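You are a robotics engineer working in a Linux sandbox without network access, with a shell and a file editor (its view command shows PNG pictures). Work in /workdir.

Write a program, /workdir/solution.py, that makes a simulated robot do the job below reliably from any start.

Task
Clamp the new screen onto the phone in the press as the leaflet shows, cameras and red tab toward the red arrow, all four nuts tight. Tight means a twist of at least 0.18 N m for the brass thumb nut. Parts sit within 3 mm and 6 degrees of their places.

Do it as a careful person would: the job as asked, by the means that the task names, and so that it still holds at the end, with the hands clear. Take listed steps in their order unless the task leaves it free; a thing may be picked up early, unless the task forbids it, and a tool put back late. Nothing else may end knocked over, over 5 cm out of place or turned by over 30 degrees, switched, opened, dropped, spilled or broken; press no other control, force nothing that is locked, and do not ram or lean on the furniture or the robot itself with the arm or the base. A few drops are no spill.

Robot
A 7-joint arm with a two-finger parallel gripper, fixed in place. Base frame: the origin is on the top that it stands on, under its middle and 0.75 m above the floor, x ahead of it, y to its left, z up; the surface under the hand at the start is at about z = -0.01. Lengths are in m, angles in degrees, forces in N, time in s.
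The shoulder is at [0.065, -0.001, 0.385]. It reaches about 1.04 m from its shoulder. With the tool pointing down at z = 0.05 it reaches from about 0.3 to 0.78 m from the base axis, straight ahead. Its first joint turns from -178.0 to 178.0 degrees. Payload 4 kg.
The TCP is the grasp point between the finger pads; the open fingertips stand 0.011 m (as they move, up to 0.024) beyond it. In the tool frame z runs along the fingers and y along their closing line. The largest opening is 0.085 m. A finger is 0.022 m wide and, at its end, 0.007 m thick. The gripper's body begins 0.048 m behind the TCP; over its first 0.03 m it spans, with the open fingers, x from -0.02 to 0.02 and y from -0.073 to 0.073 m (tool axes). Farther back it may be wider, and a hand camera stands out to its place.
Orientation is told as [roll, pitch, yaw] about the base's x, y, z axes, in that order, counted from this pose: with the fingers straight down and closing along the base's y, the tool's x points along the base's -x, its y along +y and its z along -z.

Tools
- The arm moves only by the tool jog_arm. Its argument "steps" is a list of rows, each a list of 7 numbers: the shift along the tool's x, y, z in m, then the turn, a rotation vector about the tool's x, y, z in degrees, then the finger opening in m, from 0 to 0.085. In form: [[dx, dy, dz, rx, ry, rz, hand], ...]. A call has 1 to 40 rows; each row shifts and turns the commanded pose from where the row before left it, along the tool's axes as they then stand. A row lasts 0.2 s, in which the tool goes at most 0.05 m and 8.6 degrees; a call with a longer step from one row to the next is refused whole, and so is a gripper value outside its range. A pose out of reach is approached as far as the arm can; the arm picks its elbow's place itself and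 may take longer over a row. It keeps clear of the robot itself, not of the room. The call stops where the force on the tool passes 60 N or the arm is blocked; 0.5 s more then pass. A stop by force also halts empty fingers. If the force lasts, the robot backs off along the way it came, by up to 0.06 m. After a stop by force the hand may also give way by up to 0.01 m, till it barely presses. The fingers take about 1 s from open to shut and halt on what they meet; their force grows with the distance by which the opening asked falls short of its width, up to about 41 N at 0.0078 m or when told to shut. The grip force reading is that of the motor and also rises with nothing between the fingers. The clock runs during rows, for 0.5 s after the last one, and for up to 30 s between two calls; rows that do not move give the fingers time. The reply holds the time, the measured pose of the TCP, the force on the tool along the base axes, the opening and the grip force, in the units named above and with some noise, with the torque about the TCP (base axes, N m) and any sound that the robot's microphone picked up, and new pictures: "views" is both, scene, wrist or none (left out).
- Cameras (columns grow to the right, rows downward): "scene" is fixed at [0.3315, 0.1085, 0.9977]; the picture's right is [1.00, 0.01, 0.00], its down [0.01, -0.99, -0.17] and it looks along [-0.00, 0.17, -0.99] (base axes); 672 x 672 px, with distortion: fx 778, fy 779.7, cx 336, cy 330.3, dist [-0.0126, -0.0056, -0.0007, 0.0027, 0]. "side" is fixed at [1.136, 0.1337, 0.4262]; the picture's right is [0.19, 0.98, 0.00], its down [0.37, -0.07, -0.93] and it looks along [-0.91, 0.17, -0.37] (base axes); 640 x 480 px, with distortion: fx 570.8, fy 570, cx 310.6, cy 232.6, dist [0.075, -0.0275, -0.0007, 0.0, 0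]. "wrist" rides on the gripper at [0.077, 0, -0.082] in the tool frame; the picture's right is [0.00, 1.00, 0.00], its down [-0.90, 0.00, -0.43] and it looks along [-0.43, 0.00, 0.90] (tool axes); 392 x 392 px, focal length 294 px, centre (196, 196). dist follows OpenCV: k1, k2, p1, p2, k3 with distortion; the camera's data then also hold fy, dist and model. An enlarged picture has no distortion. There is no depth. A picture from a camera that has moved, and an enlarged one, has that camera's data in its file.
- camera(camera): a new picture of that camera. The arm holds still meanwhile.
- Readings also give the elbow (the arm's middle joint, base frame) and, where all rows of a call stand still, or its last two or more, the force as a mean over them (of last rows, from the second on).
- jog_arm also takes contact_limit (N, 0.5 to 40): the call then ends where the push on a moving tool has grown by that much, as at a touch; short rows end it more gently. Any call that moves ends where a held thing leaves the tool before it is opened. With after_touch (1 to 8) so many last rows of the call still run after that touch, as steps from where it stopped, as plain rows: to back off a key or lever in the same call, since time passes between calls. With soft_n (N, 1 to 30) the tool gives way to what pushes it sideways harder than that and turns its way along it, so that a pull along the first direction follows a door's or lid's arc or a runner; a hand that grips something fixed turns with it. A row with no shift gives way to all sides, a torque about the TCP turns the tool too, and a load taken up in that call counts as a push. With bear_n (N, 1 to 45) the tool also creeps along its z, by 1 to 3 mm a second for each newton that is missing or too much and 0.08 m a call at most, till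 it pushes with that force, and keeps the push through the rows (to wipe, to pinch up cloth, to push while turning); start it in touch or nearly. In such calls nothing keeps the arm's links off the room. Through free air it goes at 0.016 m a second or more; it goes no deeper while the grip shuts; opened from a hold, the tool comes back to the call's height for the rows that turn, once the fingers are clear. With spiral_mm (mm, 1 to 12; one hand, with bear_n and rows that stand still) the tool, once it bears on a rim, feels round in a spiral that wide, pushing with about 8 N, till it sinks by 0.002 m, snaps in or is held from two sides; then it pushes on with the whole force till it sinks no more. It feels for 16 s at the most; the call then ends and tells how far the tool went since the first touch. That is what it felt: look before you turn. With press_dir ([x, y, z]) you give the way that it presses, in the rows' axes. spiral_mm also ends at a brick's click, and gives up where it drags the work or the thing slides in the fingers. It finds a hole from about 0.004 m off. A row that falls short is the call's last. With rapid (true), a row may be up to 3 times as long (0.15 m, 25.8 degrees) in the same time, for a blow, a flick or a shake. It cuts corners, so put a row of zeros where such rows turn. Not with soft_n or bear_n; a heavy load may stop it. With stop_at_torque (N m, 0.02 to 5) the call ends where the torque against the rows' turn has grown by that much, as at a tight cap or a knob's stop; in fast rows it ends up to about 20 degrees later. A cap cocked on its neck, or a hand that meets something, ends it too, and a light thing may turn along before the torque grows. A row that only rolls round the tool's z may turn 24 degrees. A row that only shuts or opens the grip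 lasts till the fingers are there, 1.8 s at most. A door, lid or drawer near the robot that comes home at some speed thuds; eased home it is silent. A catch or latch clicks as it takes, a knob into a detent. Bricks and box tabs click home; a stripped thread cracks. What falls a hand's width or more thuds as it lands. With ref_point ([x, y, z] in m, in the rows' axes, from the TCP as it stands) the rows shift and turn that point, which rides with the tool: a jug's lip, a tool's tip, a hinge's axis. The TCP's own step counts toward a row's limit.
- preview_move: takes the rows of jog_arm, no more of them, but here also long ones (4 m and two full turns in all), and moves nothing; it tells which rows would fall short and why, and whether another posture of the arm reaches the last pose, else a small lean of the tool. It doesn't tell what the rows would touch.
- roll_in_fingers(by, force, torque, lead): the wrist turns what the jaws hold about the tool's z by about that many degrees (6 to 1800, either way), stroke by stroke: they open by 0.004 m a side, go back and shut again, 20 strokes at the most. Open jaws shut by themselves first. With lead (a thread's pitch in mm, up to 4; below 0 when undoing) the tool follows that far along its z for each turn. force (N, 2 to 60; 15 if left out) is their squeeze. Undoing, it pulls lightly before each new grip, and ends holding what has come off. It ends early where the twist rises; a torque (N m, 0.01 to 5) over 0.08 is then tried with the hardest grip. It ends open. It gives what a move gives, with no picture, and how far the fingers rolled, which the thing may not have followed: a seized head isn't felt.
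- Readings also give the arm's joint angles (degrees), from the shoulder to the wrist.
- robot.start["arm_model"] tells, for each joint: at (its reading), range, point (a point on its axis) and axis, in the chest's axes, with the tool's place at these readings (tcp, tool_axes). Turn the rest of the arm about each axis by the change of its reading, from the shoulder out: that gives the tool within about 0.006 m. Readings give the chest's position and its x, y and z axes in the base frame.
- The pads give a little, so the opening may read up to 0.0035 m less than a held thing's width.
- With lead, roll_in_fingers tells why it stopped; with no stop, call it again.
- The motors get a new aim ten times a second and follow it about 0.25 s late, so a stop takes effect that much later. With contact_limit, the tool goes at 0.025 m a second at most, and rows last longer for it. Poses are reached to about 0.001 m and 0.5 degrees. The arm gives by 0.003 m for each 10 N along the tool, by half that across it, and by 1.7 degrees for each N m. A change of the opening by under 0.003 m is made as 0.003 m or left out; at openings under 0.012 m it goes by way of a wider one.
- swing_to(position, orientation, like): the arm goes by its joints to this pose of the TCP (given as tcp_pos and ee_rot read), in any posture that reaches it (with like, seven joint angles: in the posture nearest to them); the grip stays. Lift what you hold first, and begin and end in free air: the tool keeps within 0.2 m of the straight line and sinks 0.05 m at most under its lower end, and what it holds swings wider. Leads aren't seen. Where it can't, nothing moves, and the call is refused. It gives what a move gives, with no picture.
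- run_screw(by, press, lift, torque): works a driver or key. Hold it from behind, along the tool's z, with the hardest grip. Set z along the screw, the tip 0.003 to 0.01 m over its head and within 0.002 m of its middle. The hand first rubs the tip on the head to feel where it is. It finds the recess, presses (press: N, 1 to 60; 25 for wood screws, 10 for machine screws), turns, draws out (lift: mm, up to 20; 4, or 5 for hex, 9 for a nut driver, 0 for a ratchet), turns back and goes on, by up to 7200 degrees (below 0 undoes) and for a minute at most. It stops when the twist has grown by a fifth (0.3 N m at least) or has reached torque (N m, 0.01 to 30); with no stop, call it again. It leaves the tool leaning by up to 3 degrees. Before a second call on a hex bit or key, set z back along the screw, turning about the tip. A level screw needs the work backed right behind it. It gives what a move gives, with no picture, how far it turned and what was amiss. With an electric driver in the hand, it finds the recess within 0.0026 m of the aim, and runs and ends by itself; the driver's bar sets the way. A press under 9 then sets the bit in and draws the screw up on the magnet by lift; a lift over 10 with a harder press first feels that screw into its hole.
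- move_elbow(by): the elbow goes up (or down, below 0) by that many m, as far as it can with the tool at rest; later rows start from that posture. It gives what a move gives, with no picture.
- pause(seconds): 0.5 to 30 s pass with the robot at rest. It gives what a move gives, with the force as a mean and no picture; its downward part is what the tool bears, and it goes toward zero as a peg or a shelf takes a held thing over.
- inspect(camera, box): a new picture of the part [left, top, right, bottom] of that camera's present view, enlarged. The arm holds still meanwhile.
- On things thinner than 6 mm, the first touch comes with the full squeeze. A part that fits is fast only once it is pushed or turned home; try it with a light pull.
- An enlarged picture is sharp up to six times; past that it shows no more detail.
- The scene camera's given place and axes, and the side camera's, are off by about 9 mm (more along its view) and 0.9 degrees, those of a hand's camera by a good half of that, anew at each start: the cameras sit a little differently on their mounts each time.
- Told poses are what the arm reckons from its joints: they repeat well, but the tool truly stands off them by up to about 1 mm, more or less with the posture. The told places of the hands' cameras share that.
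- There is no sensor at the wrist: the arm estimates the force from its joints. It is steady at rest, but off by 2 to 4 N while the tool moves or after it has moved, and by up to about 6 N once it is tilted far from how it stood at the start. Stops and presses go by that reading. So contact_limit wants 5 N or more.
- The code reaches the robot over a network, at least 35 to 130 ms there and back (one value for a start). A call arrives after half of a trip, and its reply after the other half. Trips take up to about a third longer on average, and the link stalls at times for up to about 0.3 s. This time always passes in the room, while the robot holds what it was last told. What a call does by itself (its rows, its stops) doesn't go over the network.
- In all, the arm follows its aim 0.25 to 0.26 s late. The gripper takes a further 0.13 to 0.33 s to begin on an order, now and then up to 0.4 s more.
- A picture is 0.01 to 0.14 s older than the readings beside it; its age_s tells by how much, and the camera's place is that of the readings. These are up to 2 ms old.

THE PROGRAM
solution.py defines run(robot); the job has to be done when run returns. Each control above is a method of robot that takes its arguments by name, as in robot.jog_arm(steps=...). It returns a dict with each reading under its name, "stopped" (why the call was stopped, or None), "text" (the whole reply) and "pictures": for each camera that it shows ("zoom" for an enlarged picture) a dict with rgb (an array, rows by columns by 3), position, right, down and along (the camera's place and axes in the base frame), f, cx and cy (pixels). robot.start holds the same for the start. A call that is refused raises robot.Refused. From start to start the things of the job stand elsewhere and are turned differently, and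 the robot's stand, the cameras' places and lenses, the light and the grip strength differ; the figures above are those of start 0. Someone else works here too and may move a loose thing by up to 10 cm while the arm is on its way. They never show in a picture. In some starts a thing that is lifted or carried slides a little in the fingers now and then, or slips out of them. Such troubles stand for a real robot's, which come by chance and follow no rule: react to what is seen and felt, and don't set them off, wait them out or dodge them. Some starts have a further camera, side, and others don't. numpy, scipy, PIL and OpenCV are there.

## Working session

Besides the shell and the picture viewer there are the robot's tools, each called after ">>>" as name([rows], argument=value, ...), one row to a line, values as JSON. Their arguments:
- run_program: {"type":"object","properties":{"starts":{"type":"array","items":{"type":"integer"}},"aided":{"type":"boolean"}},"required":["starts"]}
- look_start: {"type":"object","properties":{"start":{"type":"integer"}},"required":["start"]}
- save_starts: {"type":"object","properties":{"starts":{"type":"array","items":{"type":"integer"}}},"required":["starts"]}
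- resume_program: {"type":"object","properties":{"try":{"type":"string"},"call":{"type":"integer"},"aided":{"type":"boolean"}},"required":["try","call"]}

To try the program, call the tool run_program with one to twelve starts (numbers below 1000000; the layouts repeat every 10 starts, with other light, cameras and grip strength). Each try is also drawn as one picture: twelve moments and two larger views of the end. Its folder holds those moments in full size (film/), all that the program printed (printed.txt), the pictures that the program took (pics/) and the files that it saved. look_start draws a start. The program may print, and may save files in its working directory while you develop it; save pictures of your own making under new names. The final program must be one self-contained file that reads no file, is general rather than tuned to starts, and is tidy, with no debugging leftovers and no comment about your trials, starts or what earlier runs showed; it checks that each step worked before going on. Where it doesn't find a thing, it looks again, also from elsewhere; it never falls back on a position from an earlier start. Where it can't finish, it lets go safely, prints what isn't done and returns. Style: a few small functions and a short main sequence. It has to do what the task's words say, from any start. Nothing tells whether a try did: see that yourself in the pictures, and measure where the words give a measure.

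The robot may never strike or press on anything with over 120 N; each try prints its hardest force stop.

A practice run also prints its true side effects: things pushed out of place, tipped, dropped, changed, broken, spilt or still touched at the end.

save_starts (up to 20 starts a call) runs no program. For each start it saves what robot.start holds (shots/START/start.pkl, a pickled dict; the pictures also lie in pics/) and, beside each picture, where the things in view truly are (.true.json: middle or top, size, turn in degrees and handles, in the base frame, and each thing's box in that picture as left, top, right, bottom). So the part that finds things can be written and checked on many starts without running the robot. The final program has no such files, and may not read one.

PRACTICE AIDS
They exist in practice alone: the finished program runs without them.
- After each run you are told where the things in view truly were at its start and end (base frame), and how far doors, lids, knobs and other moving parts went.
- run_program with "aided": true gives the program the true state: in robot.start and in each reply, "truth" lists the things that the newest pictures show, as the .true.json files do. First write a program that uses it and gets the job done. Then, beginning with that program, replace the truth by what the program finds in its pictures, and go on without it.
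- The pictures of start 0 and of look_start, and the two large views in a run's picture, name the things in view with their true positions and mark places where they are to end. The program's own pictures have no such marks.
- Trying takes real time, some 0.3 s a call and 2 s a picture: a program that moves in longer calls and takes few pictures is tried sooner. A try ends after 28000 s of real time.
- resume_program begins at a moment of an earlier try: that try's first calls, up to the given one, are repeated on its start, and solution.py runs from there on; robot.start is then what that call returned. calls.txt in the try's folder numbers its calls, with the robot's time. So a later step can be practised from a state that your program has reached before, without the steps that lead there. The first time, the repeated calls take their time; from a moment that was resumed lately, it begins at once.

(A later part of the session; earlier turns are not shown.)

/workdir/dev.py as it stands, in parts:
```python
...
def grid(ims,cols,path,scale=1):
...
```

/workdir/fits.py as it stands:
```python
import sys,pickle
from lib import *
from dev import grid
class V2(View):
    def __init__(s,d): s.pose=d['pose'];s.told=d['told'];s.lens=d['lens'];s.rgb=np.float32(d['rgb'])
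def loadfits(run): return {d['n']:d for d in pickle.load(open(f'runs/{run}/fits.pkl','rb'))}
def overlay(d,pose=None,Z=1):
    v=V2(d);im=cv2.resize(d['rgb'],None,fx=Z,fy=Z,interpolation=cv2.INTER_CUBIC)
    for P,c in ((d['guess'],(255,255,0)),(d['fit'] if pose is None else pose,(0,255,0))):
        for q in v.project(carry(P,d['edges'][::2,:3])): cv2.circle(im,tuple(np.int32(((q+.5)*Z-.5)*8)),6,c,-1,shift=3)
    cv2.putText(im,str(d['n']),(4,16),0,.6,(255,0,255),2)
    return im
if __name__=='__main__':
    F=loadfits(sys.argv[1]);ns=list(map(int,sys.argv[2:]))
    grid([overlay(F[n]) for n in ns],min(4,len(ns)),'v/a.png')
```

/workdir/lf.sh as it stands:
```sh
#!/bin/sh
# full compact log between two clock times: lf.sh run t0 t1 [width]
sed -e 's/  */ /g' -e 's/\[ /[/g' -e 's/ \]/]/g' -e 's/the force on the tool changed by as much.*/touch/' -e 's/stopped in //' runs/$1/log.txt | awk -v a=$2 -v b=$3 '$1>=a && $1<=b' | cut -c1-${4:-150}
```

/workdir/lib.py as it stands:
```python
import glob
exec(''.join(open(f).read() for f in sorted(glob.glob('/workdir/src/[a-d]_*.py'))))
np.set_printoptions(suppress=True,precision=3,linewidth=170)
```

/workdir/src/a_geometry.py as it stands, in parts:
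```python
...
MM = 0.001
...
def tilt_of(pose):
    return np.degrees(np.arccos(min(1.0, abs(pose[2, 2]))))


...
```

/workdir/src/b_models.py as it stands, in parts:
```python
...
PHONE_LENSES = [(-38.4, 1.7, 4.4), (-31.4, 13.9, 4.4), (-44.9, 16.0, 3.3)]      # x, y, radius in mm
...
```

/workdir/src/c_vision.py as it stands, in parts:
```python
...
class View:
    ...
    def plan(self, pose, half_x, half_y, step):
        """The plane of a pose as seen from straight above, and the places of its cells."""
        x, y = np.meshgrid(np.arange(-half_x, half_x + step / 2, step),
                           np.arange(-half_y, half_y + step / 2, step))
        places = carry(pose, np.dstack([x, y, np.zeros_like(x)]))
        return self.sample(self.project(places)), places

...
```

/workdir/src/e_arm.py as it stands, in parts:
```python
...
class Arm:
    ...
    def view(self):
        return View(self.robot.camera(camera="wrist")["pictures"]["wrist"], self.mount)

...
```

View /workdir/runs/025_start29/film.png

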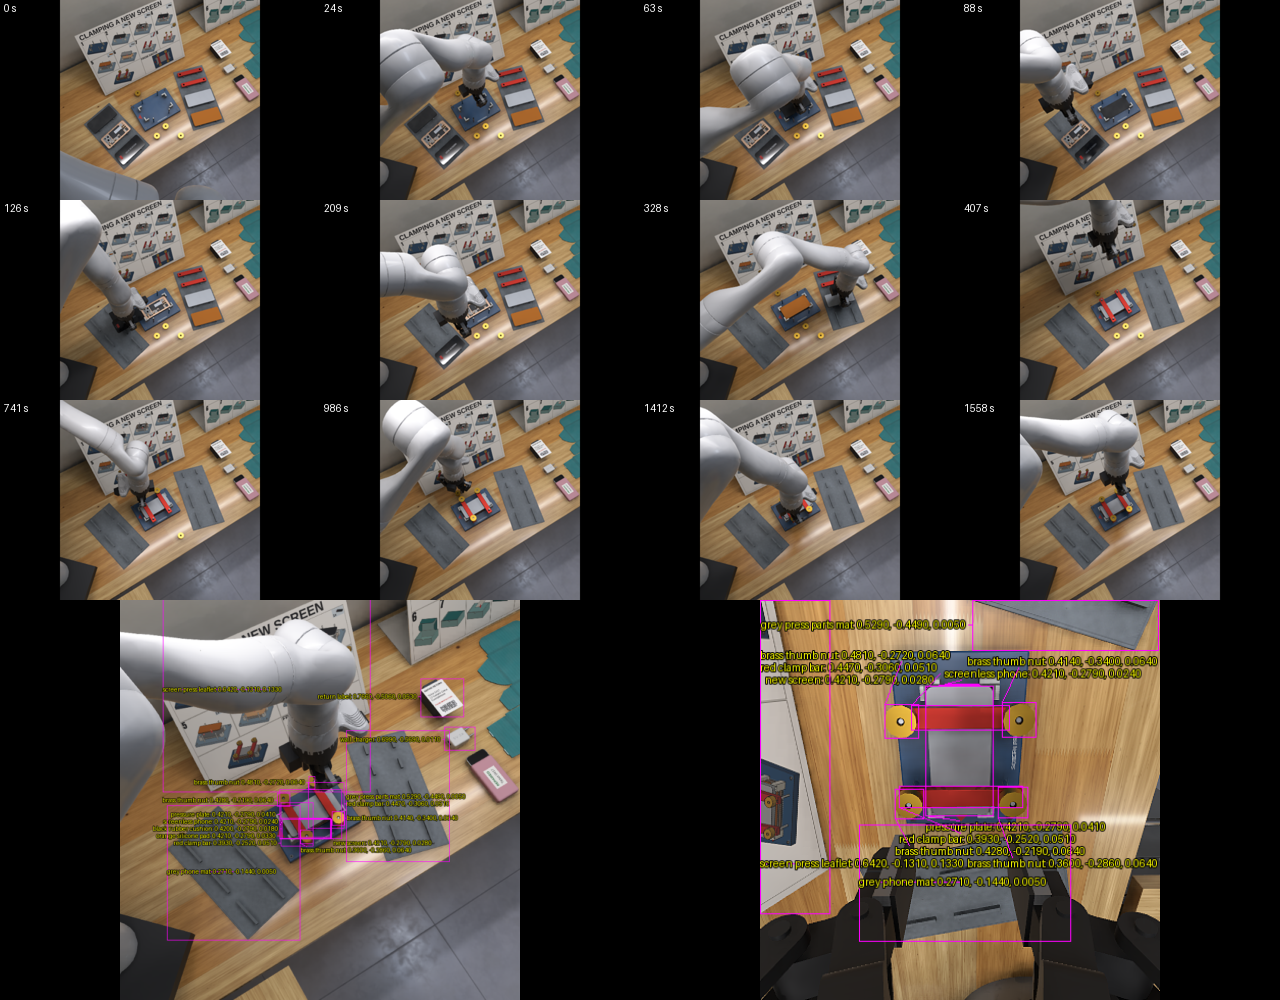

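```bash
cd /workdir && ./lf.sh 025_start29 105 290 190 | grep -v 'no reach' | head -120
```

```text
 105.8 mv L (422.0,-278.9,33.0 y-45.13 t0.12) False [-0.2 0.1 -5.4] [-0.1 0. -0.] [-40 53 -4 104 8 23 -15] [-0.5 -0.4 0.5] 0.0579 row 11: touch
 105.8 fit 26 (421.2,-278.7,32.1 y-45.00 t1.92) d [0.3 -0.1 0.2] [-0. -1.9 -0.] share 1.00
 105.8 HOLD [-0.6 0.3 6.3] [0. 2. -0.1] at (421.2,-278.7,32.1 y-45.00 t1.92)
 105.8 INSERTED phone
 107.0 grip 0.067 0.0672 0.2
 108.7 mv (422.0,-278.9,129.9 y-45.12 t0.12) True [-0.4 -0.1 -0.2] [-0.1 0. -0.] [-41 42 -5 103 7 34 -13] [-0.9 0.9 -1.4] 0.0672 
 109.7 mv (421.2,-278.5,129.9 y-45.12 t0.00) True [0.8 -0.4 -0.1] [-0.1 -0.1 -0.] [-41 42 -5 103 7 34 -13] [-0.6 0.6 -0.9] 0.0672 
 109.7 fit 27 (421.3,-278.6,28.1 y-44.93 t0.00) d [0.1 -0. 0.2] [0. -0. 0.1] share 1.00
 109.7 INPLACE phone [0.1 -0. 0.2] [0. 0. 0.1]
 112.6 mv (281.3,-166.7,305.9 y-45.03 t0.00) True [-0.3 -0. -0.1] [-0.1 -0.1 -0.] [-45 3 -8 123 0 53 -8] [-0.8 0.4 -0.3] 0.0672 
 112.6 fit 28 (224.2,-220.3,10.4 y-31.80 t0.00) d [-1.3 -0.7 -2.6] [0. -0. 1.2] share 1.00
 112.6 FOUND new screen (224.2,-220.3,10.4 y-31.80 t0.00)
 115.7 mv (224.2,-220.3,129.9 y-31.80 t0.00) True [-0.4 -0.5 -0.3] [-0.1 -0.1 0.2] [-56 30 -4 138 11 11 10] [0.3 -0.5 0.8] 0.071 
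 117.3 mv (224.2,-220.3,49.8 y-31.80 t0.00) True [-0.8 -0.9 0.] [-0.1 -0.2 0.1] [-51 46 1 139 11 -6 9] [-0.3 1.3 0.6] 0.071 
 117.3 fit 29 (223.8,-220.1,11.9 y-31.88 t0.00) d [-0.5 -0.1 1.5] [-0. -0. -0.1] share 0.95
 118.6 mv (223.8,-220.1,35.3 y-31.88 t0.00) True [0.6 -0.2 -0.3] [-0.1 -0.1 0.1] [-51 49 2 138 11 -8 9] [-0.7 0.7 1.3] 0.071 
 120.2 mv L (223.8,-220.1,17.9 y-31.88 t0.00) True [0.5 -0.2 -1.] [0.2 0.2 0.1] [-51 53 2 138 11 -12 9] [-1.3 0.4 1.1] 0.071 
 121.0 mv (223.8,-220.1,21.3 y-31.88 t0.00) True [0.5 -0.2 -0.4] [0.2 0.3 0.1] [-51 52 2 138 12 -11 9] [-1.6 1.1 0.3] 0.071 
 123.0 grip 0 0.0579 24.9
 123.0 PICKED new screen (223.8,-220.0,13.1 y-31.80 t0.32) hold [-1. -0. 9.5] [0. 0. 0.]
 124.3 mv (223.9,-220.1,69.4 y-31.91 t0.11) True [-0.2 -0. -0.4] [-0.1 0.2 -0.2] [-53 42 0 139 12 -2 9] [-0.5 0.1 -1.8] 0.0579 
 125.9 mv (330.0,-187.2,69.4 y-45.03 t0.00) True [-0.3 -0.5 -0.1] [0.3 0.2 -0.3] [-34 43 0 129 -3 6 -6] [-1.2 0.6 -0.3] 0.0579 
 127.5 mv (421.9,-279.2,69.4 y-45.03 t0.00) True [-0.1 0.2 -0.2] [-0.2 -0. 0.1] [-36 49 1 104 -2 26 -5] [-1. -0.5 -0.5] 0.0579 
 127.5 fit 30 (422.5,-279.6,55.4 y-45.10 t0.62) d [1.7 0.4 -4.7] [0. 0.6 -0.] share 0.85
 127.5 HOLD [0.8 -0.4 14.2] [0. -0.6 0.] at (422.5,-279.6,55.4 y-45.10 t0.62)
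 129.8 mv (420.3,-278.1,63.1 y-45.03 t0.59) True [-0.5 0.6 -0.7] [0. 0.1 0.1] [-36 49 1 105 -2 24 -5] [-0.5 0. 0.5] 0.0579 
 132.1 mv L (420.3,-278.1,43.6 y-45.03 t0.59) True [0.6 0.1 -1.7] [-0.2 -0.3 0.1] [-36 51 1 105 -2 22 -5] [-0.4 -0.4 4.9] 0.0579 
 132.1 fit 31 (420.8,-278.5,32.0 y-44.92 t1.63) d [-0.8 -0.2 0.9] [-0. 1.3 0.2] share 0.64
 132.1 !! measure_hold the new screen has shifted in the fingers
 132.1 !! insert the new screen has shifted in the fingers
 132.1 fit 32 (421.1,-278.5,30.9 y-45.15 t0.21) d [1.1 0.4 -4.9] [0. 0.2 -0.] share 0.70
 132.1 HOLD [0.1 -0.4 14.4] [0. -0.2 0.] at (421.1,-278.5,30.9 y-45.15 t0.21)
 136.9 mv (420.3,-278.1,129.9 y-45.03 t0.59) True [0.3 0.7 -0.2] [0. 0.1 0.1] [-36 41 2 105 -2 33 -5] [0.6 0.6 -1.1] 0.0579 
 139.0 mv (223.4,-220.3,129.9 y-31.83 t0.22) True [0.5 -0.2 -0.6] [0.1 -0.3 0.1] [-55 30 -2 138 6 11 15] [-0.7 -0.2 0.5] 0.0579 
 140.6 mv (223.4,-220.3,41.3 y-31.83 t0.22) True [-0.2 -0.3 0.6] [-0.1 -0.1 0.1] [-52 48 1 139 6 -8 15] [-0.4 0.3 0.4] 0.0579 
 140.6 !! ASIDE
 140.6 !! carry_in the new screen has shifted in the fingers
 142.6 mv L (223.4,-220.2,-0.1 y-31.85 t0.19) False [0.7 -0.1 -27.8] [-0.2 0. 0.] [-52 51 1 138 6 -10 15] [-1.5 0.9 2.] 0.0579 row 7: touch
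 143.9 grip 0.067 0.0669 0.0
 145.8 mv (223.6,-220.2,129.9 y-31.87 t0.21) True [0.1 0.3 0.1] [-0.1 0.1 0.] [-55 30 -2 138 6 10 15] [-0.9 -0.8 -1.2] 0.0669 
 145.8 !! NOT IN PLACE new screen False
 147.9 mv (246.1,-243.1,305.9 y-45.03 t0.00) True [0.2 0.4 0.2] [0.1 -0. -0.2] [-55 7 -2 119 0 53 7] [-0.7 0.3 -1.] 0.0669 
 147.9 fit 33 (224.0,-220.2,8.8 y-31.86 t0.71) d [-2.6 0.7 -7.2] [-0.1 0.7 1.2] share 0.98
 147.9 fit 34 (235.2,-238.6,74.3 y-31.28 t14.62) d [1.9 -1.5 5.2] [0.1 -1.6 1.7] share 0.73
 147.9 fit 35 (235.2,-238.6,74.1 y-31.28 t14.56) d [2.1 -1.3 4.9] [0.9 -1.6 4.6] share 0.73
 147.9 fit 36 (236.3,-240.2,56.0 y-33.28 t30.45) d [0.5 -1. 5.4] [-4.4 4.2 -0.1] share 0.70
 147.9 fit 37 (236.3,-240.2,56.0 y-33.27 t30.43) d [0.8 -0.5 5.5] [-5.7 4. 2.6] share 0.71
 147.9 fit 38 (237.5,-241.2,50.6 y-33.53 t34.07) d [-2. -1.2 14.5] [-5.6 7.7 2.5] share 0.71
 147.9 fit 39 (235.2,-238.6,74.1 y-31.27 t14.56) d [1.2 -2. 5.1] [-1.3 -1.5 -4.1] share 0.73
 147.9 fit 40 (236.4,-240.2,56.0 y-33.28 t30.46) d [-0.9 0. 5.7] [-7.1 4. 5.2] share 0.70
 147.9 fit 41 (236.9,-241.0,48.9 y-33.51 t33.24) d [-1.4 1.4 13.] [-7. 6.8 5.1] share 0.71
 147.9 fit 42 (233.9,-237.8,73.9 y-31.54 t9.56) d [-1. 0.4 5.9] [-0. -9.6 1.5] share 0.80
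 147.9 fit 45 (233.9,-237.8,73.9 y-31.55 t9.55) d [-0.7 0.6 5.9] [0.2 -9.6 4.5] share 0.80
 147.9 fit 48 (237.8,-240.9,60.4 y-33.43 t32.98) d [2.2 -2.5 -3.4] [-2.8 6.8 -2.7] share 0.71
 147.9 fit 51 (237.8,-240.9,60.4 y-33.42 t32.96) d [2.5 -0. -3.3] [-4.2 6.7 -0.1] share 0.71
 147.9 fit 53 (237.9,-241.0,60.5 y-33.44 t33.05) d [1. 0.8 -2.9] [-7.2 6.6 5.1] share 0.71
 147.9 fit 55 (237.8,-240.9,60.4 y-33.42 t32.98) d [2.7 0.4 -3.1] [-5.7 6.6 2.5] share 0.71
 147.9 fit 63 (237.9,-241.0,60.6 y-33.43 t33.07) d [1.2 -0.7 -2.7] [-8.6 6.5 7.8] share 0.71
 147.9 fit 64 (233.9,-237.8,73.8 y-31.55 t9.54) d [-0.2 -1. 5.9] [0.8 -9.5 10.4] share 0.80
 147.9 FOUND new screen (224.0,-220.2,8.8 y-31.86 t0.00) (233.9,-237.8,73.9 y-31.54 t9.56)
 147.9 !! pick_up the new screen is out of reach
 147.9 !! carry_in the new screen is out of reach
 177.4 grip 0.067 0.0669 0.0
 177.4 !! NOT IN PLACE new screen False
 178.6 mv (268.4,-266.2,305.9 y-45.03 t0.00) True [0.3 -0.1 0.7] [0.1 -0.1 -0.2] [-54 11 -2 114 0 54 6] [-0.6 0.1 0.3] 0.0669 
 178.6 fit 70 (223.6,-219.8,7.8 y-31.86 t0.98) d [-2.4 0. -8.1] [-0.4 0.9 1.2] share 0.97
 178.6 fit 71 (238.3,-242.2,72.9 y-31.72 t7.76) d [3.3 -2.4 18.] [0.3 -7.8 1.3] share 0.79
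 178.6 fit 72 (238.3,-242.1,72.8 y-31.71 t7.73) d [5.3 -1.5 17.9] [0.1 -7.7 -1.7] share 0.79
 178.6 fit 73 (238.3,-242.2,72.9 y-31.71 t7.76) d [5.3 -1.4 18.] [0.5 -7.7 4.3] share 0.79
 178.6 fit 74 (235.3,-231.5,37.1 y-31.85 t29.38) d [-5.3 -6.6 -18.5] [3.1 8.8 0.2] share 0.73
 178.6 fit 75 (237.6,-231.1,45.0 y-31.60 t21.84) d [-4.4 9.4 -16.3] [3.4 3.7 -0.1] share 0.73
 178.6 fit 76 (235.3,-231.5,36.9 y-31.85 t29.44) d [-5. -7.4 -19.2] [3.4 7.5 -2.5] share 0.74
 178.6 fit 77 (238.3,-242.1,72.9 y-31.70 t7.77) d [3.3 -2.5 18.] [-0.1 -7.8 -4.7] share 0.80
 178.6 fit 78 (236.6,-229.7,38.3 y-30.90 t20.76) d [-3.8 5.8 -10.1] [5.4 7.4 -1.1] share 0.76
 178.6 fit 79 (235.2,-231.4,36.4 y-31.84 t29.28) d [-5.7 -6.2 -18.4] [2.8 10.3 2.9] share 0.73
 178.6 fit 80 (237.7,-231.2,45.5 y-31.64 t22.00) d [-2.8 9.8 -16.4] [3.2 2.2 2.5] share 0.70
 178.6 fit 81 (238.3,-242.2,72.9 y-31.73 t7.76) d [5.4 -4.4 18.] [0.8 -7.7 7.3] share 0.79
 178.6 fit 82 (236.5,-230.0,38.1 y-30.95 t19.69) d [-0.9 4.4 -8.7] [-18. -6. -4.9] share 0.79
 178.6 fit 83 (238.2,-242.1,72.6 y-31.69 t7.65) d [-1.7 -1.2 26.5] [0.2 -20.6 1.4] share 0.79
 178.6 fit 84 (236.6,-230.0,38.7 y-30.97 t19.88) d [-3.1 4.9 -16.2] [-18.6 7.1 -5.9] share 0.77
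 178.6 fit 87 (235.3,-231.6,37.3 y-31.84 t29.56) d [-4.6 -8. -19.4] [3.7 6.1 -5.1] share 0.73
 178.6 fit 88 (238.2,-242.1,72.6 y-31.69 t7.64) d [-1.8 -2.4 26.5] [0.3 -20.6 -1.6] share 0.80
 178.6 fit 89 (238.4,-242.2,73.3 y-31.71 t7.89) d [-0.2 -0.5 5.3] [0.1 -7.9 -1.7] share 0.81
 178.6 fit 93 (236.7,-229.9,38.8 y-30.95 t20.45) d [-5.2 11.9 -21.] [5.6 7.1 -1.3] share 0.79
 178.6 fit 94 (238.4,-242.2,73.3 y-31.72 t7.90) d [-0.2 0.3 5.4] [0.3 -7.9 1.3] share 0.80
 178.6 fit 97 (238.2,-242.1,72.7 y-31.70 t7.66) d [-1.6 0. 26.5] [0. -20.6 4.4] share 0.79
 178.6 fit 98 (238.4,-242.2,73.2 y-31.73 t7.89) d [-0.2 -0.8 5.3] [0.5 -7.9 4.3] share 0.80
 178.6 fit 102 (235.3,-231.6,37.3 y-31.84 t29.55) d [-4.1 -6.8 -20.] [3.9 4.7 -7.8] share 0.73
 178.6 fit 103 (238.2,-242.1,72.7 y-31.72 t7.68) d [-1.5 -2.8 26.7] [-0. -20.6 7.4] share 0.79
 178.6 fit 110 (238.3,-242.2,73.2 y-31.72 t7.87) d [-0.1 -2. 5.3] [0.7 -7.8 7.3] share 0.80
 178.6 fit 111 (236.5,-230.0,38.3 y-30.93 t19.84) d [-1.7 2.7 -8.3] [-17.1 -5. -10.8] share 0.78
 178.6 fit 113 (235.9,-229.3,32.9 y-30.89 t17.47) d [-5.2 4.6 -22.] [-15.6 7.9 -8.9] share 0.74
 178.6 fit 117 (237.2,-230.6,41.8 y-31.67 t20.80) d [-2.6 6.9 -9.4] [4.2 0.1 8.] share 0.73
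 178.6 fit 118 (238.4,-242.2,73.2 y-31.76 t7.88) d [1.8 3.5 5.2] [-24.2 -6.8 5.9] share 0.80
 178.6 fit 119 (235.3,-231.6,37.5 y-31.84 t29.56) d [-5.6 -5.5 -20.4] [4.1 3.3 -10.4] share 0.73
 178.6 FOUND new screen (238.4,-242.2,73.3 y-31.71 t7.89) (223.6,-219.8,7.8 y-31.86 t0.00)
 210.9 mv (233.7,-239.4,129.9 y-31.71 t7.89) True [0.6 -0.6 -0.2] [-0.2 -0.1 -0.] [-62 30 -6 141 0 1 25] [-0.3 -0.2 0.5] 0.0707 
 211.7 mv (233.7,-239.4,112.4 y-31.71 t7.89) True [-0.6 0.5 0.2] [-0.2 -0.1 -0.] [-62 34 -6 141 0 -3 25] [0.3 0.1 0.] 0.0707 
 211.7 fit 130 (239.7,-245.5,73.4 y-31.87 t0.00) d [2.9 -2.1 0.1] [0. 0. -0.2] share 0.32
 211.7 fit 131 (237.3,-244.1,72.2 y-36.39 t21.11) d [-0. -2.2 -1.1] [2.7 -13. -4.1] share 0.59
 211.7 !! pick_up the new screen is not where it was seen
 211.7 !! carry_in the new screen is not where it was seen
 215.8 grip 0.067 0.0669 0.0
 216.7 mv (233.5,-239.5,129.9 y-31.71 t7.86) True [-0.8 0.4 0.3] [0.2 0.3 0.1] [-64 30 -7 141 1 0 25] [-0.7 1.4 -1.1] 0.0669 
 216.7 !! NOT IN PLACE new screen False
 218.8 mv (255.2,-262.0,305.9 y-45.03 t0.00) True [0.2 0.3 0.2] [-0.1 0. -0.] [-54 9 0 116 0 54 8] [-1.5 -0.6 -0.6] 0.0669 
 218.8 fit 132 (224.0,-219.7,7.9 y-31.83 t1.22) d [-1.3 0. 1.6] [-0.5 -12. -1.9] share 0.96
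 218.8 fit 133 (236.1,-241.2,74.0 y-31.95 t8.84) d [4.3 -1.2 19.1] [1.3 -8.7 1.2] share 0.80
 218.8 fit 134 (236.1,-241.2,74.0 y-31.96 t8.84) d [4.2 -1.6 19.1] [1.6 -8.7 4.2] share 0.80
 218.8 fit 136 (236.4,-230.4,45.2 y-31.72 t21.33) d [-4.1 8. -14.8] [3.8 2.3 -0.8] share 0.73
 218.8 fit 138 (234.6,-231.6,40.8 y-31.76 t31.02) d [-4.1 -6.9 -17.1] [5.5 5.6 -1.5] share 0.74
 218.8 fit 139 (234.6,-231.6,40.8 y-31.78 t30.85) d [-4.6 -7.5 -16.7] [5.2 7. 1.1] share 0.73
 218.8 fit 141 (236.1,-241.3,74.2 y-31.96 t8.92) d [0.8 -0.4 6.3] [1.2 -8.8 1.2] share 0.82
 218.8 fit 142 (235.9,-229.6,41.1 y-31.03 t20.70) d [-4.2 10.9 -18.] [5.1 6.2 -1.8] share 0.78
 218.8 fit 144 (237.1,-241.4,72.5 y-33.79 t14.10) d [4.9 5.4 15.] [-17.4 -9.8 11.3] share 0.71
 218.8 fit 149 (236.1,-241.3,74.3 y-31.97 t8.92) d [0.6 -1. 6.3] [1.4 -8.8 4.1] share 0.82
 218.8 fit 152 (236.1,-241.2,74.2 y-32.00 t8.94) d [0.6 3.3 4.4] [-23.1 -7.7 6.] share 0.82
 218.8 fit 154 (235.8,-229.5,40.0 y-30.98 t20.41) d [-0.5 4.6 -17.2] [-18.5 -6.3 -8.1] share 0.78
 218.8 fit 159 (234.7,-231.6,41.0 y-31.79 t30.82) d [-4.3 -4.9 -17.8] [5.7 1.3 -9.5] share 0.73
 218.8 fit 160 (240.0,-243.9,59.9 y-32.62 t37.23) d [1.3 -1.2 3.2] [-1.3 11.2 -2.] share 0.70
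```

```bash
cd /workdir && python3 fits.py 025_start29 29 30 31 32 && ./lf.sh 025_start29 219 330 190 | grep -v -E 'no reach|share 0.[78][0-9]' | head -50; grep -c 'no reach' runs/025_start29/log.txt
```

```text
 251.1 mv (224.0,-219.7,129.9 y-31.83 t0.00) True [0.3 -0.6 0.4] [0.1 -0.4 -0.] [-55 30 -2 137 6 12 15] [-1.2 1. -0.4] 0.0707 
 252.8 mv (224.0,-219.7,47.4 y-31.83 t0.00) True [0.8 -0. 0.2] [0.2 0.2 0.1] [-53 47 0 139 7 -6 14] [-0.3 0.5 0.9] 0.0707 
 252.8 fit 183 (223.7,-220.1,12.2 y-31.98 t0.00) d [-0.1 -0.6 4.3] [0. 0. -0.1] share 0.93
 254.7 mv (224.2,-219.8,129.9 y-31.85 t0.08) True [0.3 0.3 -0.8] [0. 0.2 0.] [-56 30 -3 138 6 11 15] [0.3 -0.1 -0.9] 0.0707 
 255.8 mv (223.7,-220.1,129.9 y-31.98 t0.00) True [-0.3 0.2 -0.4] [-0.2 -0.1 -0.1] [-55 30 -2 138 6 11 14] [0.3 0.5 -1.6] 0.0707 
 257.2 mv (223.7,-220.1,51.6 y-31.98 t0.00) True [-0.3 -0.1 0.5] [-0.2 -0.2 -0.1] [-52 46 1 139 7 -5 14] [-1.9 0.1 0.4] 0.0707 
 257.2 fit 184 (223.8,-220.3,11.8 y-31.98 t0.00) d [0.2 -0.1 -0.3] [-0. -0. -0.] share 0.96
 258.4 mv (223.8,-220.3,35.3 y-31.98 t0.00) True [-0.1 -0.1 -0.] [0.2 0.2 -0.1] [-53 50 1 138 7 -9 14] [0.4 1.1 0.2] 0.0707 
 260.1 mv L (223.8,-220.3,17.9 y-31.98 t0.00) True [-0.7 -0.4 -0.8] [0.1 0.1 -0.1] [-52 53 1 138 7 -12 14] [-1. 1.1 2.2] 0.071 
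 261.0 mv (223.8,-220.3,21.3 y-31.98 t0.00) True [0.3 0.6 0.6] [0.2 0.2 -0.1] [-52 52 1 138 7 -11 14] [-1. 0.1 -1.4] 0.0707 
 262.9 grip 0 0.0579 24.6
 262.9 PICKED new screen (223.9,-220.1,12.7 y-31.90 t0.00) hold [0. -0. 9.5] [0. 0. 0.]
 264.1 mv (223.7,-220.5,69.4 y-31.96 t0.08) True [-0.3 -0.3 -0.4] [-0.1 0. -0.1] [-53 42 0 139 7 -2 13] [-1.1 -0.5 -1.2] 0.0579 
 265.8 mv (329.4,-186.5,69.4 y-45.03 t0.00) True [-0.3 -0.3 0.3] [0.1 0.1 -0.1] [-34 43 1 129 -7 7 -2] [-1.1 0.9 -0.1] 0.0579 
 267.4 mv (421.2,-278.5,69.4 y-45.03 t0.00) True [-0.1 0.1 0.6] [0. -0.1 0.3] [-35 49 3 104 -6 26 -1] [-1.8 0.2 -1.1] 0.0579 
 267.4 HOLD [0.1 0.1 10.] [-0. -0.2 0.1] at (421.1,-278.6,58.8 y-45.37 t0.27)
 269.8 mv (421.2,-278.4,59.0 y-44.96 t0.17) True [-0.4 0. 0.5] [-0. -0.3 0.3] [-35 50 3 104 -6 25 -1] [-1.2 0.6 0.2] 0.0579 
 272.0 mv L (421.2,-278.4,39.5 y-44.96 t0.17) False [0.1 0.1 -3.7] [0.2 -0.1 -0.1] [-36 52 2 104 -6 23 -1] [-3. 1.3 7.9] 0.0579 
 272.0 HOLD [0.1 0.2 10.] [-0. -0.4 0.2] at (421.2,-278.7,33.2 y-45.07 t0.40)
 272.0 INSERTED new screen
 275.6 grip 0.067 0.0669 0.1
 277.2 mv (421.2,-278.4,129.9 y-44.96 t0.17) True [0. 0.3 -0.7] [-0. 0. 0.] [-34 41 4 104 -5 34 -2] [-0.2 -0.3 -0.2] 0.0669 
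 278.3 mv (421.2,-278.5,129.9 y-44.97 t0.00) True [-0.1 0.2 -0.2] [-0. 0.2 0.] [-34 41 4 104 -5 34 -2] [-0.1 -0.2 -0.3] 0.0669 
 278.3 fit 187 (421.3,-278.6,30.1 y-44.97 t0.00) d [0.1 -0. -0.8] [-0. -0. 0.1] share 0.91
 278.3 INPLACE new screen [0.1 -0. -0.8] [0. 0. 0.1]
 281.1 mv (281.3,-166.7,305.9 y-45.03 t0.00) True [0.4 0.3 -0.1] [0. -0. -0.1] [-30 3 6 123 0 53 -7] [-0.7 -0.3 -1.5] 0.0669 
 284.2 mv (351.9,-393.0,305.9 y-45.03 t0.00) True [1.4 0.4 0.1] [-0. -0.1 -0.] [-45 29 12 86 -6 64 14] [-0.4 0.8 -1.] 0.0669 
 287.4 mv (514.6,-230.5,305.9 y-45.03 t0.00) True [-0.2 -0.6 0.7] [-0. -0.1 -0.1] [-20 31 10 82 -5 66 -13] [0.4 0.5 -0.3] 0.0669 
 290.6 mv (535.0,-434.8,306.2 y-45.03 t12.00) True [-0.1 0.4 0.4] [-0.2 0. -0.1] [-37 41 10 65 -7 61 2] [0.3 0.3 0.4] 0.0669 
 290.6 fit 188 (440.1,-499.6,17.4 y119.85 t0.00) d [-0.7 0.1 1.5] [0. -0. -0.1] share 1.00
 290.6 FOUND orange pad (440.1,-499.6,17.4 y119.85 t0.00)
 293.7 mv (440.1,-499.6,129.9 y-60.15 t0.00) True [-0.4 0.8 0.3] [0. -0.2 0.2] [-47 59 12 62 -12 59 0] [0. 1.8 1.5] 0.0717 
 295.2 mv (440.1,-499.6,56.9 y-60.15 t0.00) True [-0.7 -0.4 -0.2] [0. -0.2 0.1] [-47 65 11 63 -13 52 0] [-0.9 0.4 -0.2] 0.0717 
 295.2 fit 189 (439.5,-499.8,16.3 y119.86 t0.01) d [0.1 0.7 -1.1] [0. 0. 0.] share 0.99
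 296.4 mv (439.5,-499.8,39.8 y-60.14 t0.00) True [-0.2 -0.7 0.4] [0. -0.2 0.1] [-47 67 11 63 -13 51 0] [-0.3 -0.5 1.] 0.0717 
 298.0 mv L (439.5,-499.8,20.3 y-60.14 t0.00) True [0.1 0.2 0.1] [0. -0.2 0.1] [-48 68 11 62 -13 49 0] [-0.4 0.4 -0.1] 0.0717 
 298.8 mv (439.5,-499.8,23.8 y-60.14 t0.00) True [-0.2 -0.5 0.3] [0. -0.1 0.1] [-47 68 11 63 -13 49 0] [-0.5 1. -0.7] 0.0717 
 300.8 grip 0 0.056 24.5
 300.8 PICKED orange pad (439.5,-499.8,16.5 y119.80 t0.10) hold [0.2 -0. 7.5] [0. -0. 180.]
 302.0 mv (439.6,-499.7,70.4 y-60.16 t0.03) True [-0.5 -0.1 -0.4] [-0.1 -0.1 0.] [-47 63 11 63 -13 53 0] [-0.3 0.6 -0.2] 0.056 
 303.8 mv (513.0,-370.3,70.4 y-45.03 t0.00) True [0.2 -0.3 0.2] [0. 0.1 -0.] [-34 59 8 75 -10 45 1] [-2.2 0. -1.3] 0.056 
 305.4 mv (421.1,-278.4,70.4 y-45.03 t0.00) True [-0.6 -0.2 0.5] [0. 0.1 -0.] [-33 48 6 105 -11 26 2] [-0.9 0.5 -1.2] 0.056 
 305.4 fit 190 (421.7,-278.4,62.3 y135.04 t0.04) d [-0.9 -0.2 -0.1] [-0. -0.1 0.] share 0.90
 305.4 HOLD [1. -0.2 7.6] [-0.1 -0. 180.] at (421.7,-278.4,62.3 y135.04 t0.04)
 307.6 mv (420.3,-277.9,59.5 y-45.06 t0.06) True [0.8 -0.7 0.6] [0. 0. -0.1] [-33 50 6 105 -11 25 2] [-1.1 -0.3 -0.7] 0.056 
 309.7 mv L (420.3,-277.9,43.0 y-45.06 t0.06) False [0.7 0.3 -7.7] [0.1 0. 0.] [-33 51 5 105 -11 24 3] [-2.1 -0.7 2.5] 0.056 row 7: touch
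 309.7 HOLD [0.9 -0.3 7.4] [-0.1 0. 179.9] at (421.4,-279.1,43.3 y135.01 t0.11)
 309.7 INSERTED orange pad
 312.1 grip 0.067 0.0669 0.1
 313.5 mv (420.4,-278.1,129.9 y-45.07 t0.08) True [0.8 -0.6 -0.2] [0.1 0.1 -0.1] [-32 41 8 104 -9 34 1] [-1.3 -0.5 -1.1] 0.0669 
1
```

View /workdir/v/a.png

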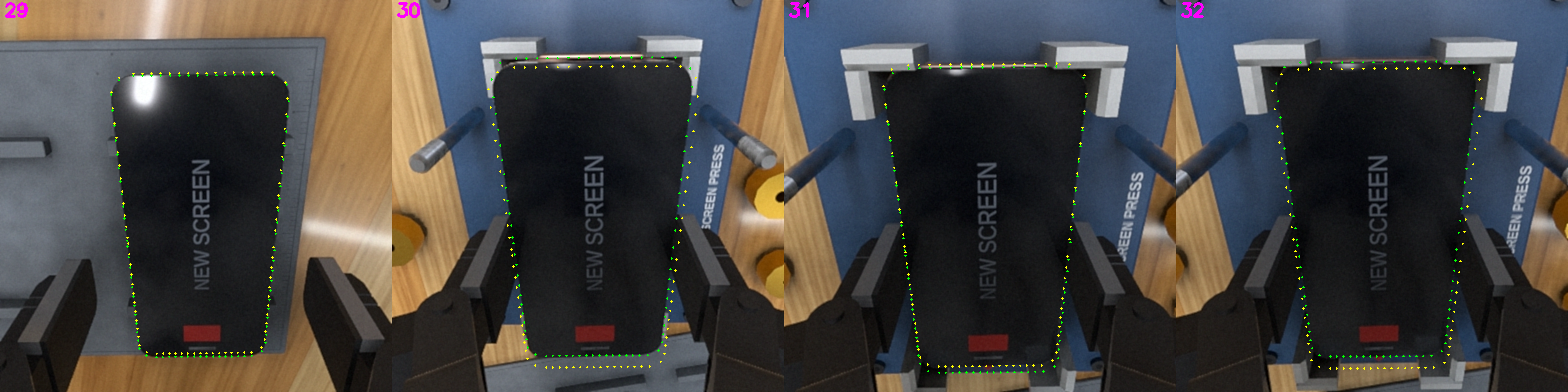

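```bash
cd /workdir && cat dev.py t28.py; for s in 20 22 23; do echo == $s; t=$(grep DROP runs/024_start$s/log.txt | tail -3 | head -1| awk '{print $1}'); grep -n -E '!!|FOUND|PICKED' runs/024_start$s/log.txt | tail -9 | cut -c1-160; done
```

```text
import pickle, json, numpy as np, cv2
from PIL import Image
def start(i): return pickle.load(open(f'/workdir/shots/{i}/start.pkl','rb'))
def truth(i):
    out=[]
    for c in ('scene','wrist','side'):
        try:
            for t in json.load(open(f'/workdir/shots/{i}/pics/000_{c}.true.json'))['things']:
                if not any(o['name']==t['name'] and o['centre']==t['centre'] for o in out): out.append(t)
        except FileNotFoundError: pass
    return out
def load(path):
    p={k:(np.array(v) if isinstance(v,list) else v) for k,v in json.load(open(path[:-4]+'.json')).items()}
    p['rgb']=np.array(Image.open(path).convert('RGB')); return p
def ray(p,uv):
    K=np.array([[p['f'],0,p['cx']],[0,p.get('fy',p['f']),p['cy']],[0,0,1.]])
    n=cv2.undistortPoints(np.array([[uv]],float),K,np.array(p.get('dist',np.zeros(5)),float))[0,0]
    d=n[0]*p['right']+n[1]*p['down']+p['along']; return d/np.linalg.norm(d)
def tri(obs):
    A=np.zeros((3,3));b=np.zeros(3)
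    for p,uv in obs:
        d=ray(p,uv);M=np.eye(3)-np.outer(d,d);A+=M;b+=M@p['position']
    return np.linalg.solve(A,b)
def hit(p,uv,z):
    d=ray(p,uv);return p['position']+d*(z-p['position'][2])/d[2]
def grid(ims,cols,path,scale=1):
    h=max(i.shape[0] for i in ims);w=max(i.shape[1] for i in ims)
    rows=(len(ims)+cols-1)//cols
    G=np.zeros((rows*h,cols*w,3),np.uint8)
    for k,i in enumerate(ims):
        if i.ndim==2: i=np.dstack([i]*3)
        G[k//cols*h:k//cols*h+i.shape[0],k%cols*w:k%cols*w+i.shape[1]]=i
    if scale!=1: G=cv2.resize(G,None,fx=scale,fy=scale,interpolation=cv2.INTER_AREA)
    Image.fromarray(G).save(path)
from fits import *
import re,glob,time
from dev import load,truth
ims=[]
for s,k,n in ((11,PHONE,'screenless phone'),(17,SCREEN,'new screen'),(18,PHONE,'screenless phone'),(18,CUSHION,'black rubber cushion')):
    run=f'017_start{s}';log=open(f'runs/{run}/log.txt').read()
    x,y,z,yaw=map(float,re.search(r'PRESS \((.*?),(.*?),(.*?) y(.*?) ',log).groups());press=frame(x*MM,y*MM,z*MM,yaw)
    m=re.search(r'PRESS .*\) \[(.*)\] \[(.*)\]',log);M=np.eye(4);M[:3,3]=np.fromstring(m[1],sep=' ')*MM;M[:3,:3]=Rotation.from_rotvec(np.fromstring(m[2],sep=' '),degrees=True).as_matrix()
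    T={t['name']:t for t in truth(s)}
    f=sorted(glob.glob(f'runs/{run}/pics/*_wrist.png'))[2]
    v=View(load(f),M);ims.append(np.uint8(v.rgb))
    c=at_height(press@frame(-.21,-.02),press[2,3]-.016+.01+k.thickness)
    G=sorted(rectangles(v,k,c,(0,0),.2),key=lambda g:-g[0])
    G=[g for g in G if np.hypot(*(g[1][:2,3]-T[n]['centre'][:2]))<.01]
    print(s,T[n]['centre'],T[n]['yaw'])
    for sc,g in G[:4]:
        for e in (g,g@frame(yaw=180)):
            p,sh=fit_outline(v,e,k.edges,[5,5,.5,3,.02,.02])
            print('  ',round(sc,2),e[:2,3],round(yaw_of(e)),looks_like(v,k,e),p[:3,3],round(sh,2),looks_like(v,k,p))
grid(ims,2,'v/a.png',1.3)
== 20
120: 189.5 PICKED phone (132.0,322.0,6.9 y-1.20 t0.20) hold [ 0.4 -0.   6.5] [0. 0. 0.]
123: 193.5 !! DROP phone [-0.3 -0.2 42.8]
125: 193.5 !! carry_in DROPPED BY HARNESS
131: 196.8 !! NOT IN PLACE phone False
159: 232.9 FOUND phone (288.5,350.6,33.4 y-0.81 t14.20)
164: 266.0 !! pick_up the phone is not where it was seen
165: 266.0 !! carry_in the phone is not where it was seen
168: 268.5 !! NOT IN PLACE phone False
375: 718.9 !! search no loose phone was found
== 22
198: 218.5 !! carry_in DROPPED BY HARNESS
208: 226.4 FOUND clamp bar (556.9,373.7,8.1 y8.37 t0.00) (549.1,426.9,9.5 y8.44 t0.00)
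216: 235.5 PICKED clamp bar (556.3,372.8,9.5 y8.40 t0.20) hold [ 0.2 -0.   9.4] [0. 0. 0.]
218: 239.2 !! DROP clamp bar [  4.  -31.2  49.4]
220: 239.2 !! carry_in DROPPED BY HARNESS
226: 242.4 !! NOT IN PLACE clamp bar False
233: 344.4 FOUND clamp bar (549.3,426.6,10.1 y7.92 t0.00)
241: 382.1 PICKED clamp bar (548.1,426.4,8.9 y8.70 t0.10) hold [-0.2 -0.   9.4] [0. 0. 0.]
329: 641.1 !! search no loose clamp bar was found
== 23
511: 797.2 PICKED thumb nut (285.9,-310.7,15.0 y-45.00 t0.32) hold [-0.3 -0.  10.1] [0. 0. 0.]
528: 809.5 FOUND thumb nut (268.3,-381.9,16.2 y-44.96 t0.00)
536: 818.0 PICKED thumb nut (267.6,-382.1,16.1 y-45.00 t0.10) hold [-0.3 -0.  10.1] [0. 0. 0.]
537: 819.1 !! DROP thumb nut [   2.  -133.1   -0.3]
539: 819.1 !! carry_in DROPPED BY HARNESS
542: 821.6 !! NOT IN PLACE thumb nut False
545: 823.6 FOUND thumb nut (268.1,-381.7,13.1 y-44.96 t0.00)
553: 832.5 PICKED thumb nut (268.1,-380.8,14.7 y-44.90 t0.32) hold [-0.5 -0.  10.1] [0. 0. 0.]
596: 874.9 !! search no loose thumb nut was found
```

```bash
cd /workdir && ./lf.sh 024_start20 193 300 150 | grep -v -E 'share 0.[0-6]' | head -50; echo; grep -E 'DROP|FOUND|!! (pick|search)' runs/024_start23/log.txt | grep -v carry_in | tail -22 | cut -c1-170
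```

```text
 193.5 !! DROP phone [-0.3 -0.2 42.8]
 193.5 mv (344.5,350.8,60.5 y-0.03 t0.00) False [0.2 0.2 -0.3] [0.1 -0. -0.1] [45 50 -8 105 15 25 -64] [0.4 -1.2 0.4] 0.0652 DROPPED BY HARNESS
 193.5 !! carry_in DROPPED BY HARNESS
 194.8 grip 0.067 0.068 0.1
 195.9 mv (344.6,350.8,120.0 y0.01 t0.03) True [0.3 -0.5 -0.3] [0.2 0.1 -0.1] [43 43 -10 105 13 32 -62] [0.1 -1.4 -1.3] 0.068 
 196.8 mv (345.0,350.8,120.0 y0.04 t0.00) True [-0.5 -0.7 0.3] [0.1 -0. -0.1] [43 43 -10 105 13 32 -62] [0.9 -1.4 -1.3] 0.068 
 196.8 !! NOT IN PLACE phone False
 201.4 mv (376.9,351.3,296.0 y-0.03 t0.00) True [-0.7 -0. 0.] [-0.2 0.1 -0.1] [37 29 -16 90 9 61 -55] [-0.8 -0.6 -0.5] 0.068 
 232.9 mv (377.0,450.8,296.0 y-0.03 t0.00) True [-0.4 -0.9 1.1] [-0.3 0.1 -0.1] [47 39 -14 72 10 69 -62] [0.3 0.3 -0.8] 0.068 
 232.9 fit 46 (288.4,350.5,33.2 y-0.73 t14.32) d [-3.3 3. 11.3] [-1.5 -11.7 2.1] share 0.77
 232.9 fit 47 (288.5,350.6,33.4 y-0.81 t14.20) d [-2. 0.2 0.6] [-2.4 -11.8 4.8] share 0.78
 232.9 fit 48 (288.7,350.7,33.8 y-0.76 t13.49) d [-1.8 -2.3 -3.2] [-0.1 0.5 -0.7] share 0.78
 232.9 fit 49 (288.4,350.5,33.2 y-0.60 t13.92) d [2. 2.7 10.9] [-1.2 0.9 2.4] share 0.78
 232.9 fit 50 (290.4,351.6,37.7 y-1.81 t19.87) d [-3.2 -0.1 2.9] [-0.1 -6.1 1.1] share 0.75
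 232.9 fit 51 (288.4,350.4,33.1 y-0.72 t14.48) d [-2.3 4.6 13.6] [-2.7 -11.6 4.9] share 0.77
 232.9 fit 52 (288.5,350.5,33.3 y-0.64 t13.93) d [2.9 1.6 9.8] [-0.5 0.9 -0.6] share 0.78
 232.9 fit 53 (288.7,350.7,33.8 y-0.82 t13.53) d [-0.6 -1.3 -2.] [-0.7 0.5 2.2] share 0.77
 232.9 fit 54 (288.6,350.7,33.7 y-0.69 t13.51) d [-0.9 -3. -4.5] [0.5 0.5 -3.6] share 0.78
 232.9 fit 55 (288.4,350.4,33.1 y-0.65 t14.36) d [-2. 1.7 8.9] [-0.7 -11.7 -0.7] share 0.76
 232.9 fit 56 (288.5,350.6,33.4 y-0.86 t14.18) d [-3. 2. 3.1] [-3.3 -11.8 7.6] share 0.78
 232.9 fit 57 (290.5,351.6,37.8 y-1.83 t19.88) d [-2. -1.3 0.7] [1.1 -6.1 -1.6] share 0.75
 232.9 fit 58 (291.2,352.2,39.6 y-2.41 t19.90) d [-2.2 -2. -9.3] [1.7 6.8 0.5] share 0.77
 232.9 fit 59 (288.5,350.6,33.4 y-0.66 t13.86) d [1.8 0.8 8.7] [0.3 0.9 -3.5] share 0.78
 232.9 fit 60 (291.2,352.2,39.5 y-2.33 t19.90) d [-1.4 -2.9 -10.6] [2.4 6.8 -2.3] share 0.77
 232.9 fit 61 (291.3,352.2,39.6 y-2.44 t20.38) d [-2.1 -2.3 -6.] [0.2 -5.6 3.4] share 0.78
 232.9 fit 62 (290.3,352.1,39.2 y1.16 t7.60) d [-4. -3.5 -9.9] [3.7 6.6 -2.] share 0.74
 232.9 fit 63 (288.7,350.7,33.8 y-0.86 t13.51) d [-1.3 -0.1 -0.7] [-1.3 0.5 5.] share 0.77
 232.9 fit 64 (292.4,354.0,45.5 y1.04 t8.41) d [-7.6 -5.6 -16.5] [6.8 4.9 -2.2] share 0.70
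 232.9 fit 65 (291.2,352.2,39.5 y-2.40 t20.35) d [-1.2 -0.7 -3.7] [-1.1 -5.6 6.2] share 0.77
 232.9 fit 68 (288.9,350.9,34.3 y-0.86 t13.16) d [-3.5 -4.7 -17.4] [1. 0.2 -3.7] share 0.78
 232.9 fit 70 (288.6,350.6,33.6 y-0.61 t13.55) d [-1.8 -3.4 -5.7] [1. 0.6 -6.4] share 0.78
 232.9 fit 73 (290.4,351.6,37.8 y-1.80 t19.86) d [-2.6 -2.2 -1.6] [2.2 -6.2 -4.4] share 0.75
 232.9 fit 75 (288.4,350.5,33.3 y-0.55 t13.84) d [0.9 0.2 7.5] [0.8 0.9 -6.3] share 0.77
 232.9 fit 86 (292.5,354.2,46.0 y1.15 t8.36) d [-8.8 -3.2 -16.1] [7.3 4.2 -8.1] share 0.71
 232.9 FOUND phone (288.5,350.6,33.4 y-0.81 t14.20)
 265.1 mv (259.4,351.4,120.0 y-0.81 t14.20) True [-0.3 0.5 0.4] [0.2 0.2 0.1] [38 45 -20 105 4 39 -58] [1.4 0.3 0.2] 0.0713 
 266.0 mv (259.4,351.4,81.5 y-0.81 t14.20) True [-0.6 -0.6 1.] [-0. -0. 0.1] [39 50 -18 105 5 34 -58] [2.5 -0.3 -0.6] 0.0713 
 266.0 fit 107 (290.3,350.6,36.5 y-2.03 t17.47) d [0.9 0.1 3.4] [0.4 3.3 -1.1] share 1.00
 266.0 !! pick_up the phone is not where it was seen
 266.0 !! carry_in the phone is not where it was seen
 267.6 grip 0.067 0.0673 0.0
 268.5 mv (259.2,351.6,120.0 y-0.84 t14.20) True [0.1 0.3 -0.1] [0.2 0.1 0.1] [38 45 -19 105 4 39 -58] [-0.3 -0.3 0.4] 0.0673 
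 268.5 !! NOT IN PLACE phone False
 270.5 mv (291.3,351.3,296.0 y-0.03 t0.00) True [0.5 0.1 -0.1] [-0. -0.3 -0.] [42 23 -18 100 8 58 -64] [0.4 -0.5 0.2] 0.0673 

 507.0 FOUND clamp bar (597.1,-379.4,19.6 y132.37 t0.00) (636.9,-343.2,19.6 y132.38 t0.00)
 519.8 !! DROP clamp bar [  40.8 -119.4   50.4]
 519.8    mv   (448.0,-305.7,106.6 y45.04 t0.00) False [ 40.5 119.4  -1. ] [-0.2  0.1 69.3] [-33  59   5  66  -5  54  15] [-1.1  0.4 -0.7] 0.0248 DROPPED BY HARNESS
 524.2 FOUND clamp bar (582.9,-372.5,21.6 y-36.71 t9.44) (636.4,-342.5,21.0 y131.22 t6.72)
 576.7 FOUND clamp bar (582.3,-372.0,19.4 y-36.82 t7.48) (638.4,-344.4,18.8 y133.48 t6.12)
 644.4 FOUND clamp bar (637.1,-343.2,19.4 y132.47 t0.00)
 660.4 !! DROP clamp bar [  54.1 -117.5   49.4]
 660.4    mv   (394.1,-252.2,106.6 y45.04 t0.00) False [ 54.  117.5   0. ] [-0.   0.1 46.1] [-34  51  -1  85   1  42  30] [-1.1  0.1 -2. ] 0.0248 DROPPED BY HARNESS
 664.7 FOUND clamp bar (554.8,-308.4,24.8 y-13.60 t19.23)
 729.3 FOUND thumb nut (534.8,-217.7,16.3 y-44.96 t0.00)
 739.5 !! DROP thumb nut [ 0.2 76.3  0.4]
 739.5    mv   (534.7,-218.2,113.3 y-44.91 t0.04) False [ 0.6 -0.8 34.2] [-0.2  0.1 -0.1] [-20  52   7  90  -9  37 -12] [-1.2 -0.5 -0.8] 0.0319 DROPPED BY HARNESS
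 744.0 FOUND thumb nut (535.1,-218.9,20.6 y-44.96 t0.00)
 770.0 FOUND thumb nut (354.4,-374.4,16.5 y-44.96 t0.00) (286.9,-311.6,16.1 y-44.96 t0.00) (268.1,-382.4,16.2 y-44.96 t0.00)
 781.9 !! DROP thumb nut [-0.3  0.6 35. ]
 781.9    mv   (427.7,-218.0,113.3 y-44.96 t0.00) False [-0.  -0.6 -0.4] [-0.1 -0.1  0. ] [-23  41  10 110 -13  29  -1] [-1.8 -1.4 -1.2] 0.0319 DROPPED BY HARNESS
 787.4 FOUND thumb nut (285.6,-311.3,14.1 y-44.96 t0.00)
 809.5 FOUND thumb nut (268.3,-381.9,16.2 y-44.96 t0.00)
 819.1 !! DROP thumb nut [   2.  -133.1   -0.3]
 819.1    mv   (267.7,-382.2,113.3 y-44.97 t0.03) False [-0.4 -0.2 34.9] [-0.1  0.1  0.1] [-54  46   9 109 -17  25  32] [-1.3 -0.3 -0.8] 0.0325 DROPPED BY HARNESS
 823.6 FOUND thumb nut (268.1,-381.7,13.1 y-44.96 t0.00)
 874.9 !! search no loose thumb nut was found
```

```bash
cd /workdir && cat > t30.py <<'E'
from fits import *
from dev import load
import glob,re
F=loadfits('024_start20')
def spots(view,pose):
    shade = view.plan(pose, 0.06, 0.028, MM)[0].mean(axis=2)
    sp = cv2.blur(shade, (13, 13)) / (cv2.blur(shade, (5, 5)) + 10)
    sp = cv2.dilate(sp, np.ones((7, 7), np.uint8))
    return np.array([sp[round(y) + 28, round(x) + 60] for x, y, _ in PHONE_LENSES])
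ims=[]
for n in (47,107):
    d=F[n];print(n,spots(V2(d),d['fit']));ims.append(overlay(d))
    ims.append(cv2.resize(np.uint8(np.nan_to_num(V2(d).plan(d['fit'],.07,.04,MM/2.8)[0])),None,fx=1,fy=1))
for n in sorted(F):
    if n>107 and n<135: print(n,F[n]['fit'][:3,3],round(tilt_of(F[n]['fit'])),spots(V2(F[n]),F[n]['fit']))
grid(ims,4,'v/a.png')
E
python3 t30.py;  ./lf.sh 024_start20 270 720 120 | grep -E 'fit' | awk '{print $1,$NF}' | sort | uniq -c | sort -k2,2n -k3,3nr | awk '!s[$2]++' 
```

```text
47 [2.289 2.239 1.547]
107 [1.213 2.743 2.064]
108 [0.289 0.351 0.034] 14 [2.241 2.22  1.604]
109 [0.289 0.351 0.034] 13 [2.234 2.222 1.609]
110 [0.289 0.35  0.034] 15 [2.285 2.228 1.591]
111 [0.291 0.352 0.04 ] 19 [2.283 2.173 1.55 ]
112 [0.289 0.351 0.034] 14 [2.235 2.224 1.606]
113 [0.289 0.351 0.034] 14 [2.244 2.225 1.607]
114 [0.289 0.351 0.034] 14 [2.248 2.227 1.607]
115 [0.289 0.35  0.034] 15 [2.268 2.226 1.599]
116 [0.289 0.351 0.034] 13 [2.237 2.221 1.607]
117 [0.289 0.35  0.034] 14 [2.276 2.227 1.595]
118 [0.289 0.351 0.034] 14 [2.258 2.217 1.6  ]
119 [0.291 0.352 0.04 ] 19 [2.282 2.181 1.554]
120 [0.291 0.352 0.04 ] 19 [2.284 2.173 1.549]
121 [0.291 0.352 0.04 ] 19 [2.277 2.184 1.559]
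122 [0.292 0.352 0.04 ] 20 [2.288 2.18  1.551]
123 [0.289 0.351 0.034] 14 [2.266 2.227 1.602]
125 [0.292 0.352 0.041] 20 [2.293 2.179 1.545]
126 [0.291 0.352 0.04 ] 19 [2.284 2.182 1.55 ]
128 [0.291 0.353 0.042] 11 [2.335 2.176 1.588]
129 [0.289 0.351 0.034] 14 [2.247 2.22  1.607]
130 [0.291 0.353 0.042] 11 [2.333 2.179 1.585]
131 [0.292 0.352 0.04 ] 20 [2.289 2.182 1.549]
133 [0.289 0.351 0.034] 13 [2.228 2.226 1.613]
134 [0.299 0.357 0.058] 30 [2.256 2.145 1.592]
      9 331.9 0.77
      3 364.1 0.81
      1 493.5 0.80
      2 525.8 0.82
      4 590.5 0.84
      6 654.4 0.82
      1 686.6 0.75
```

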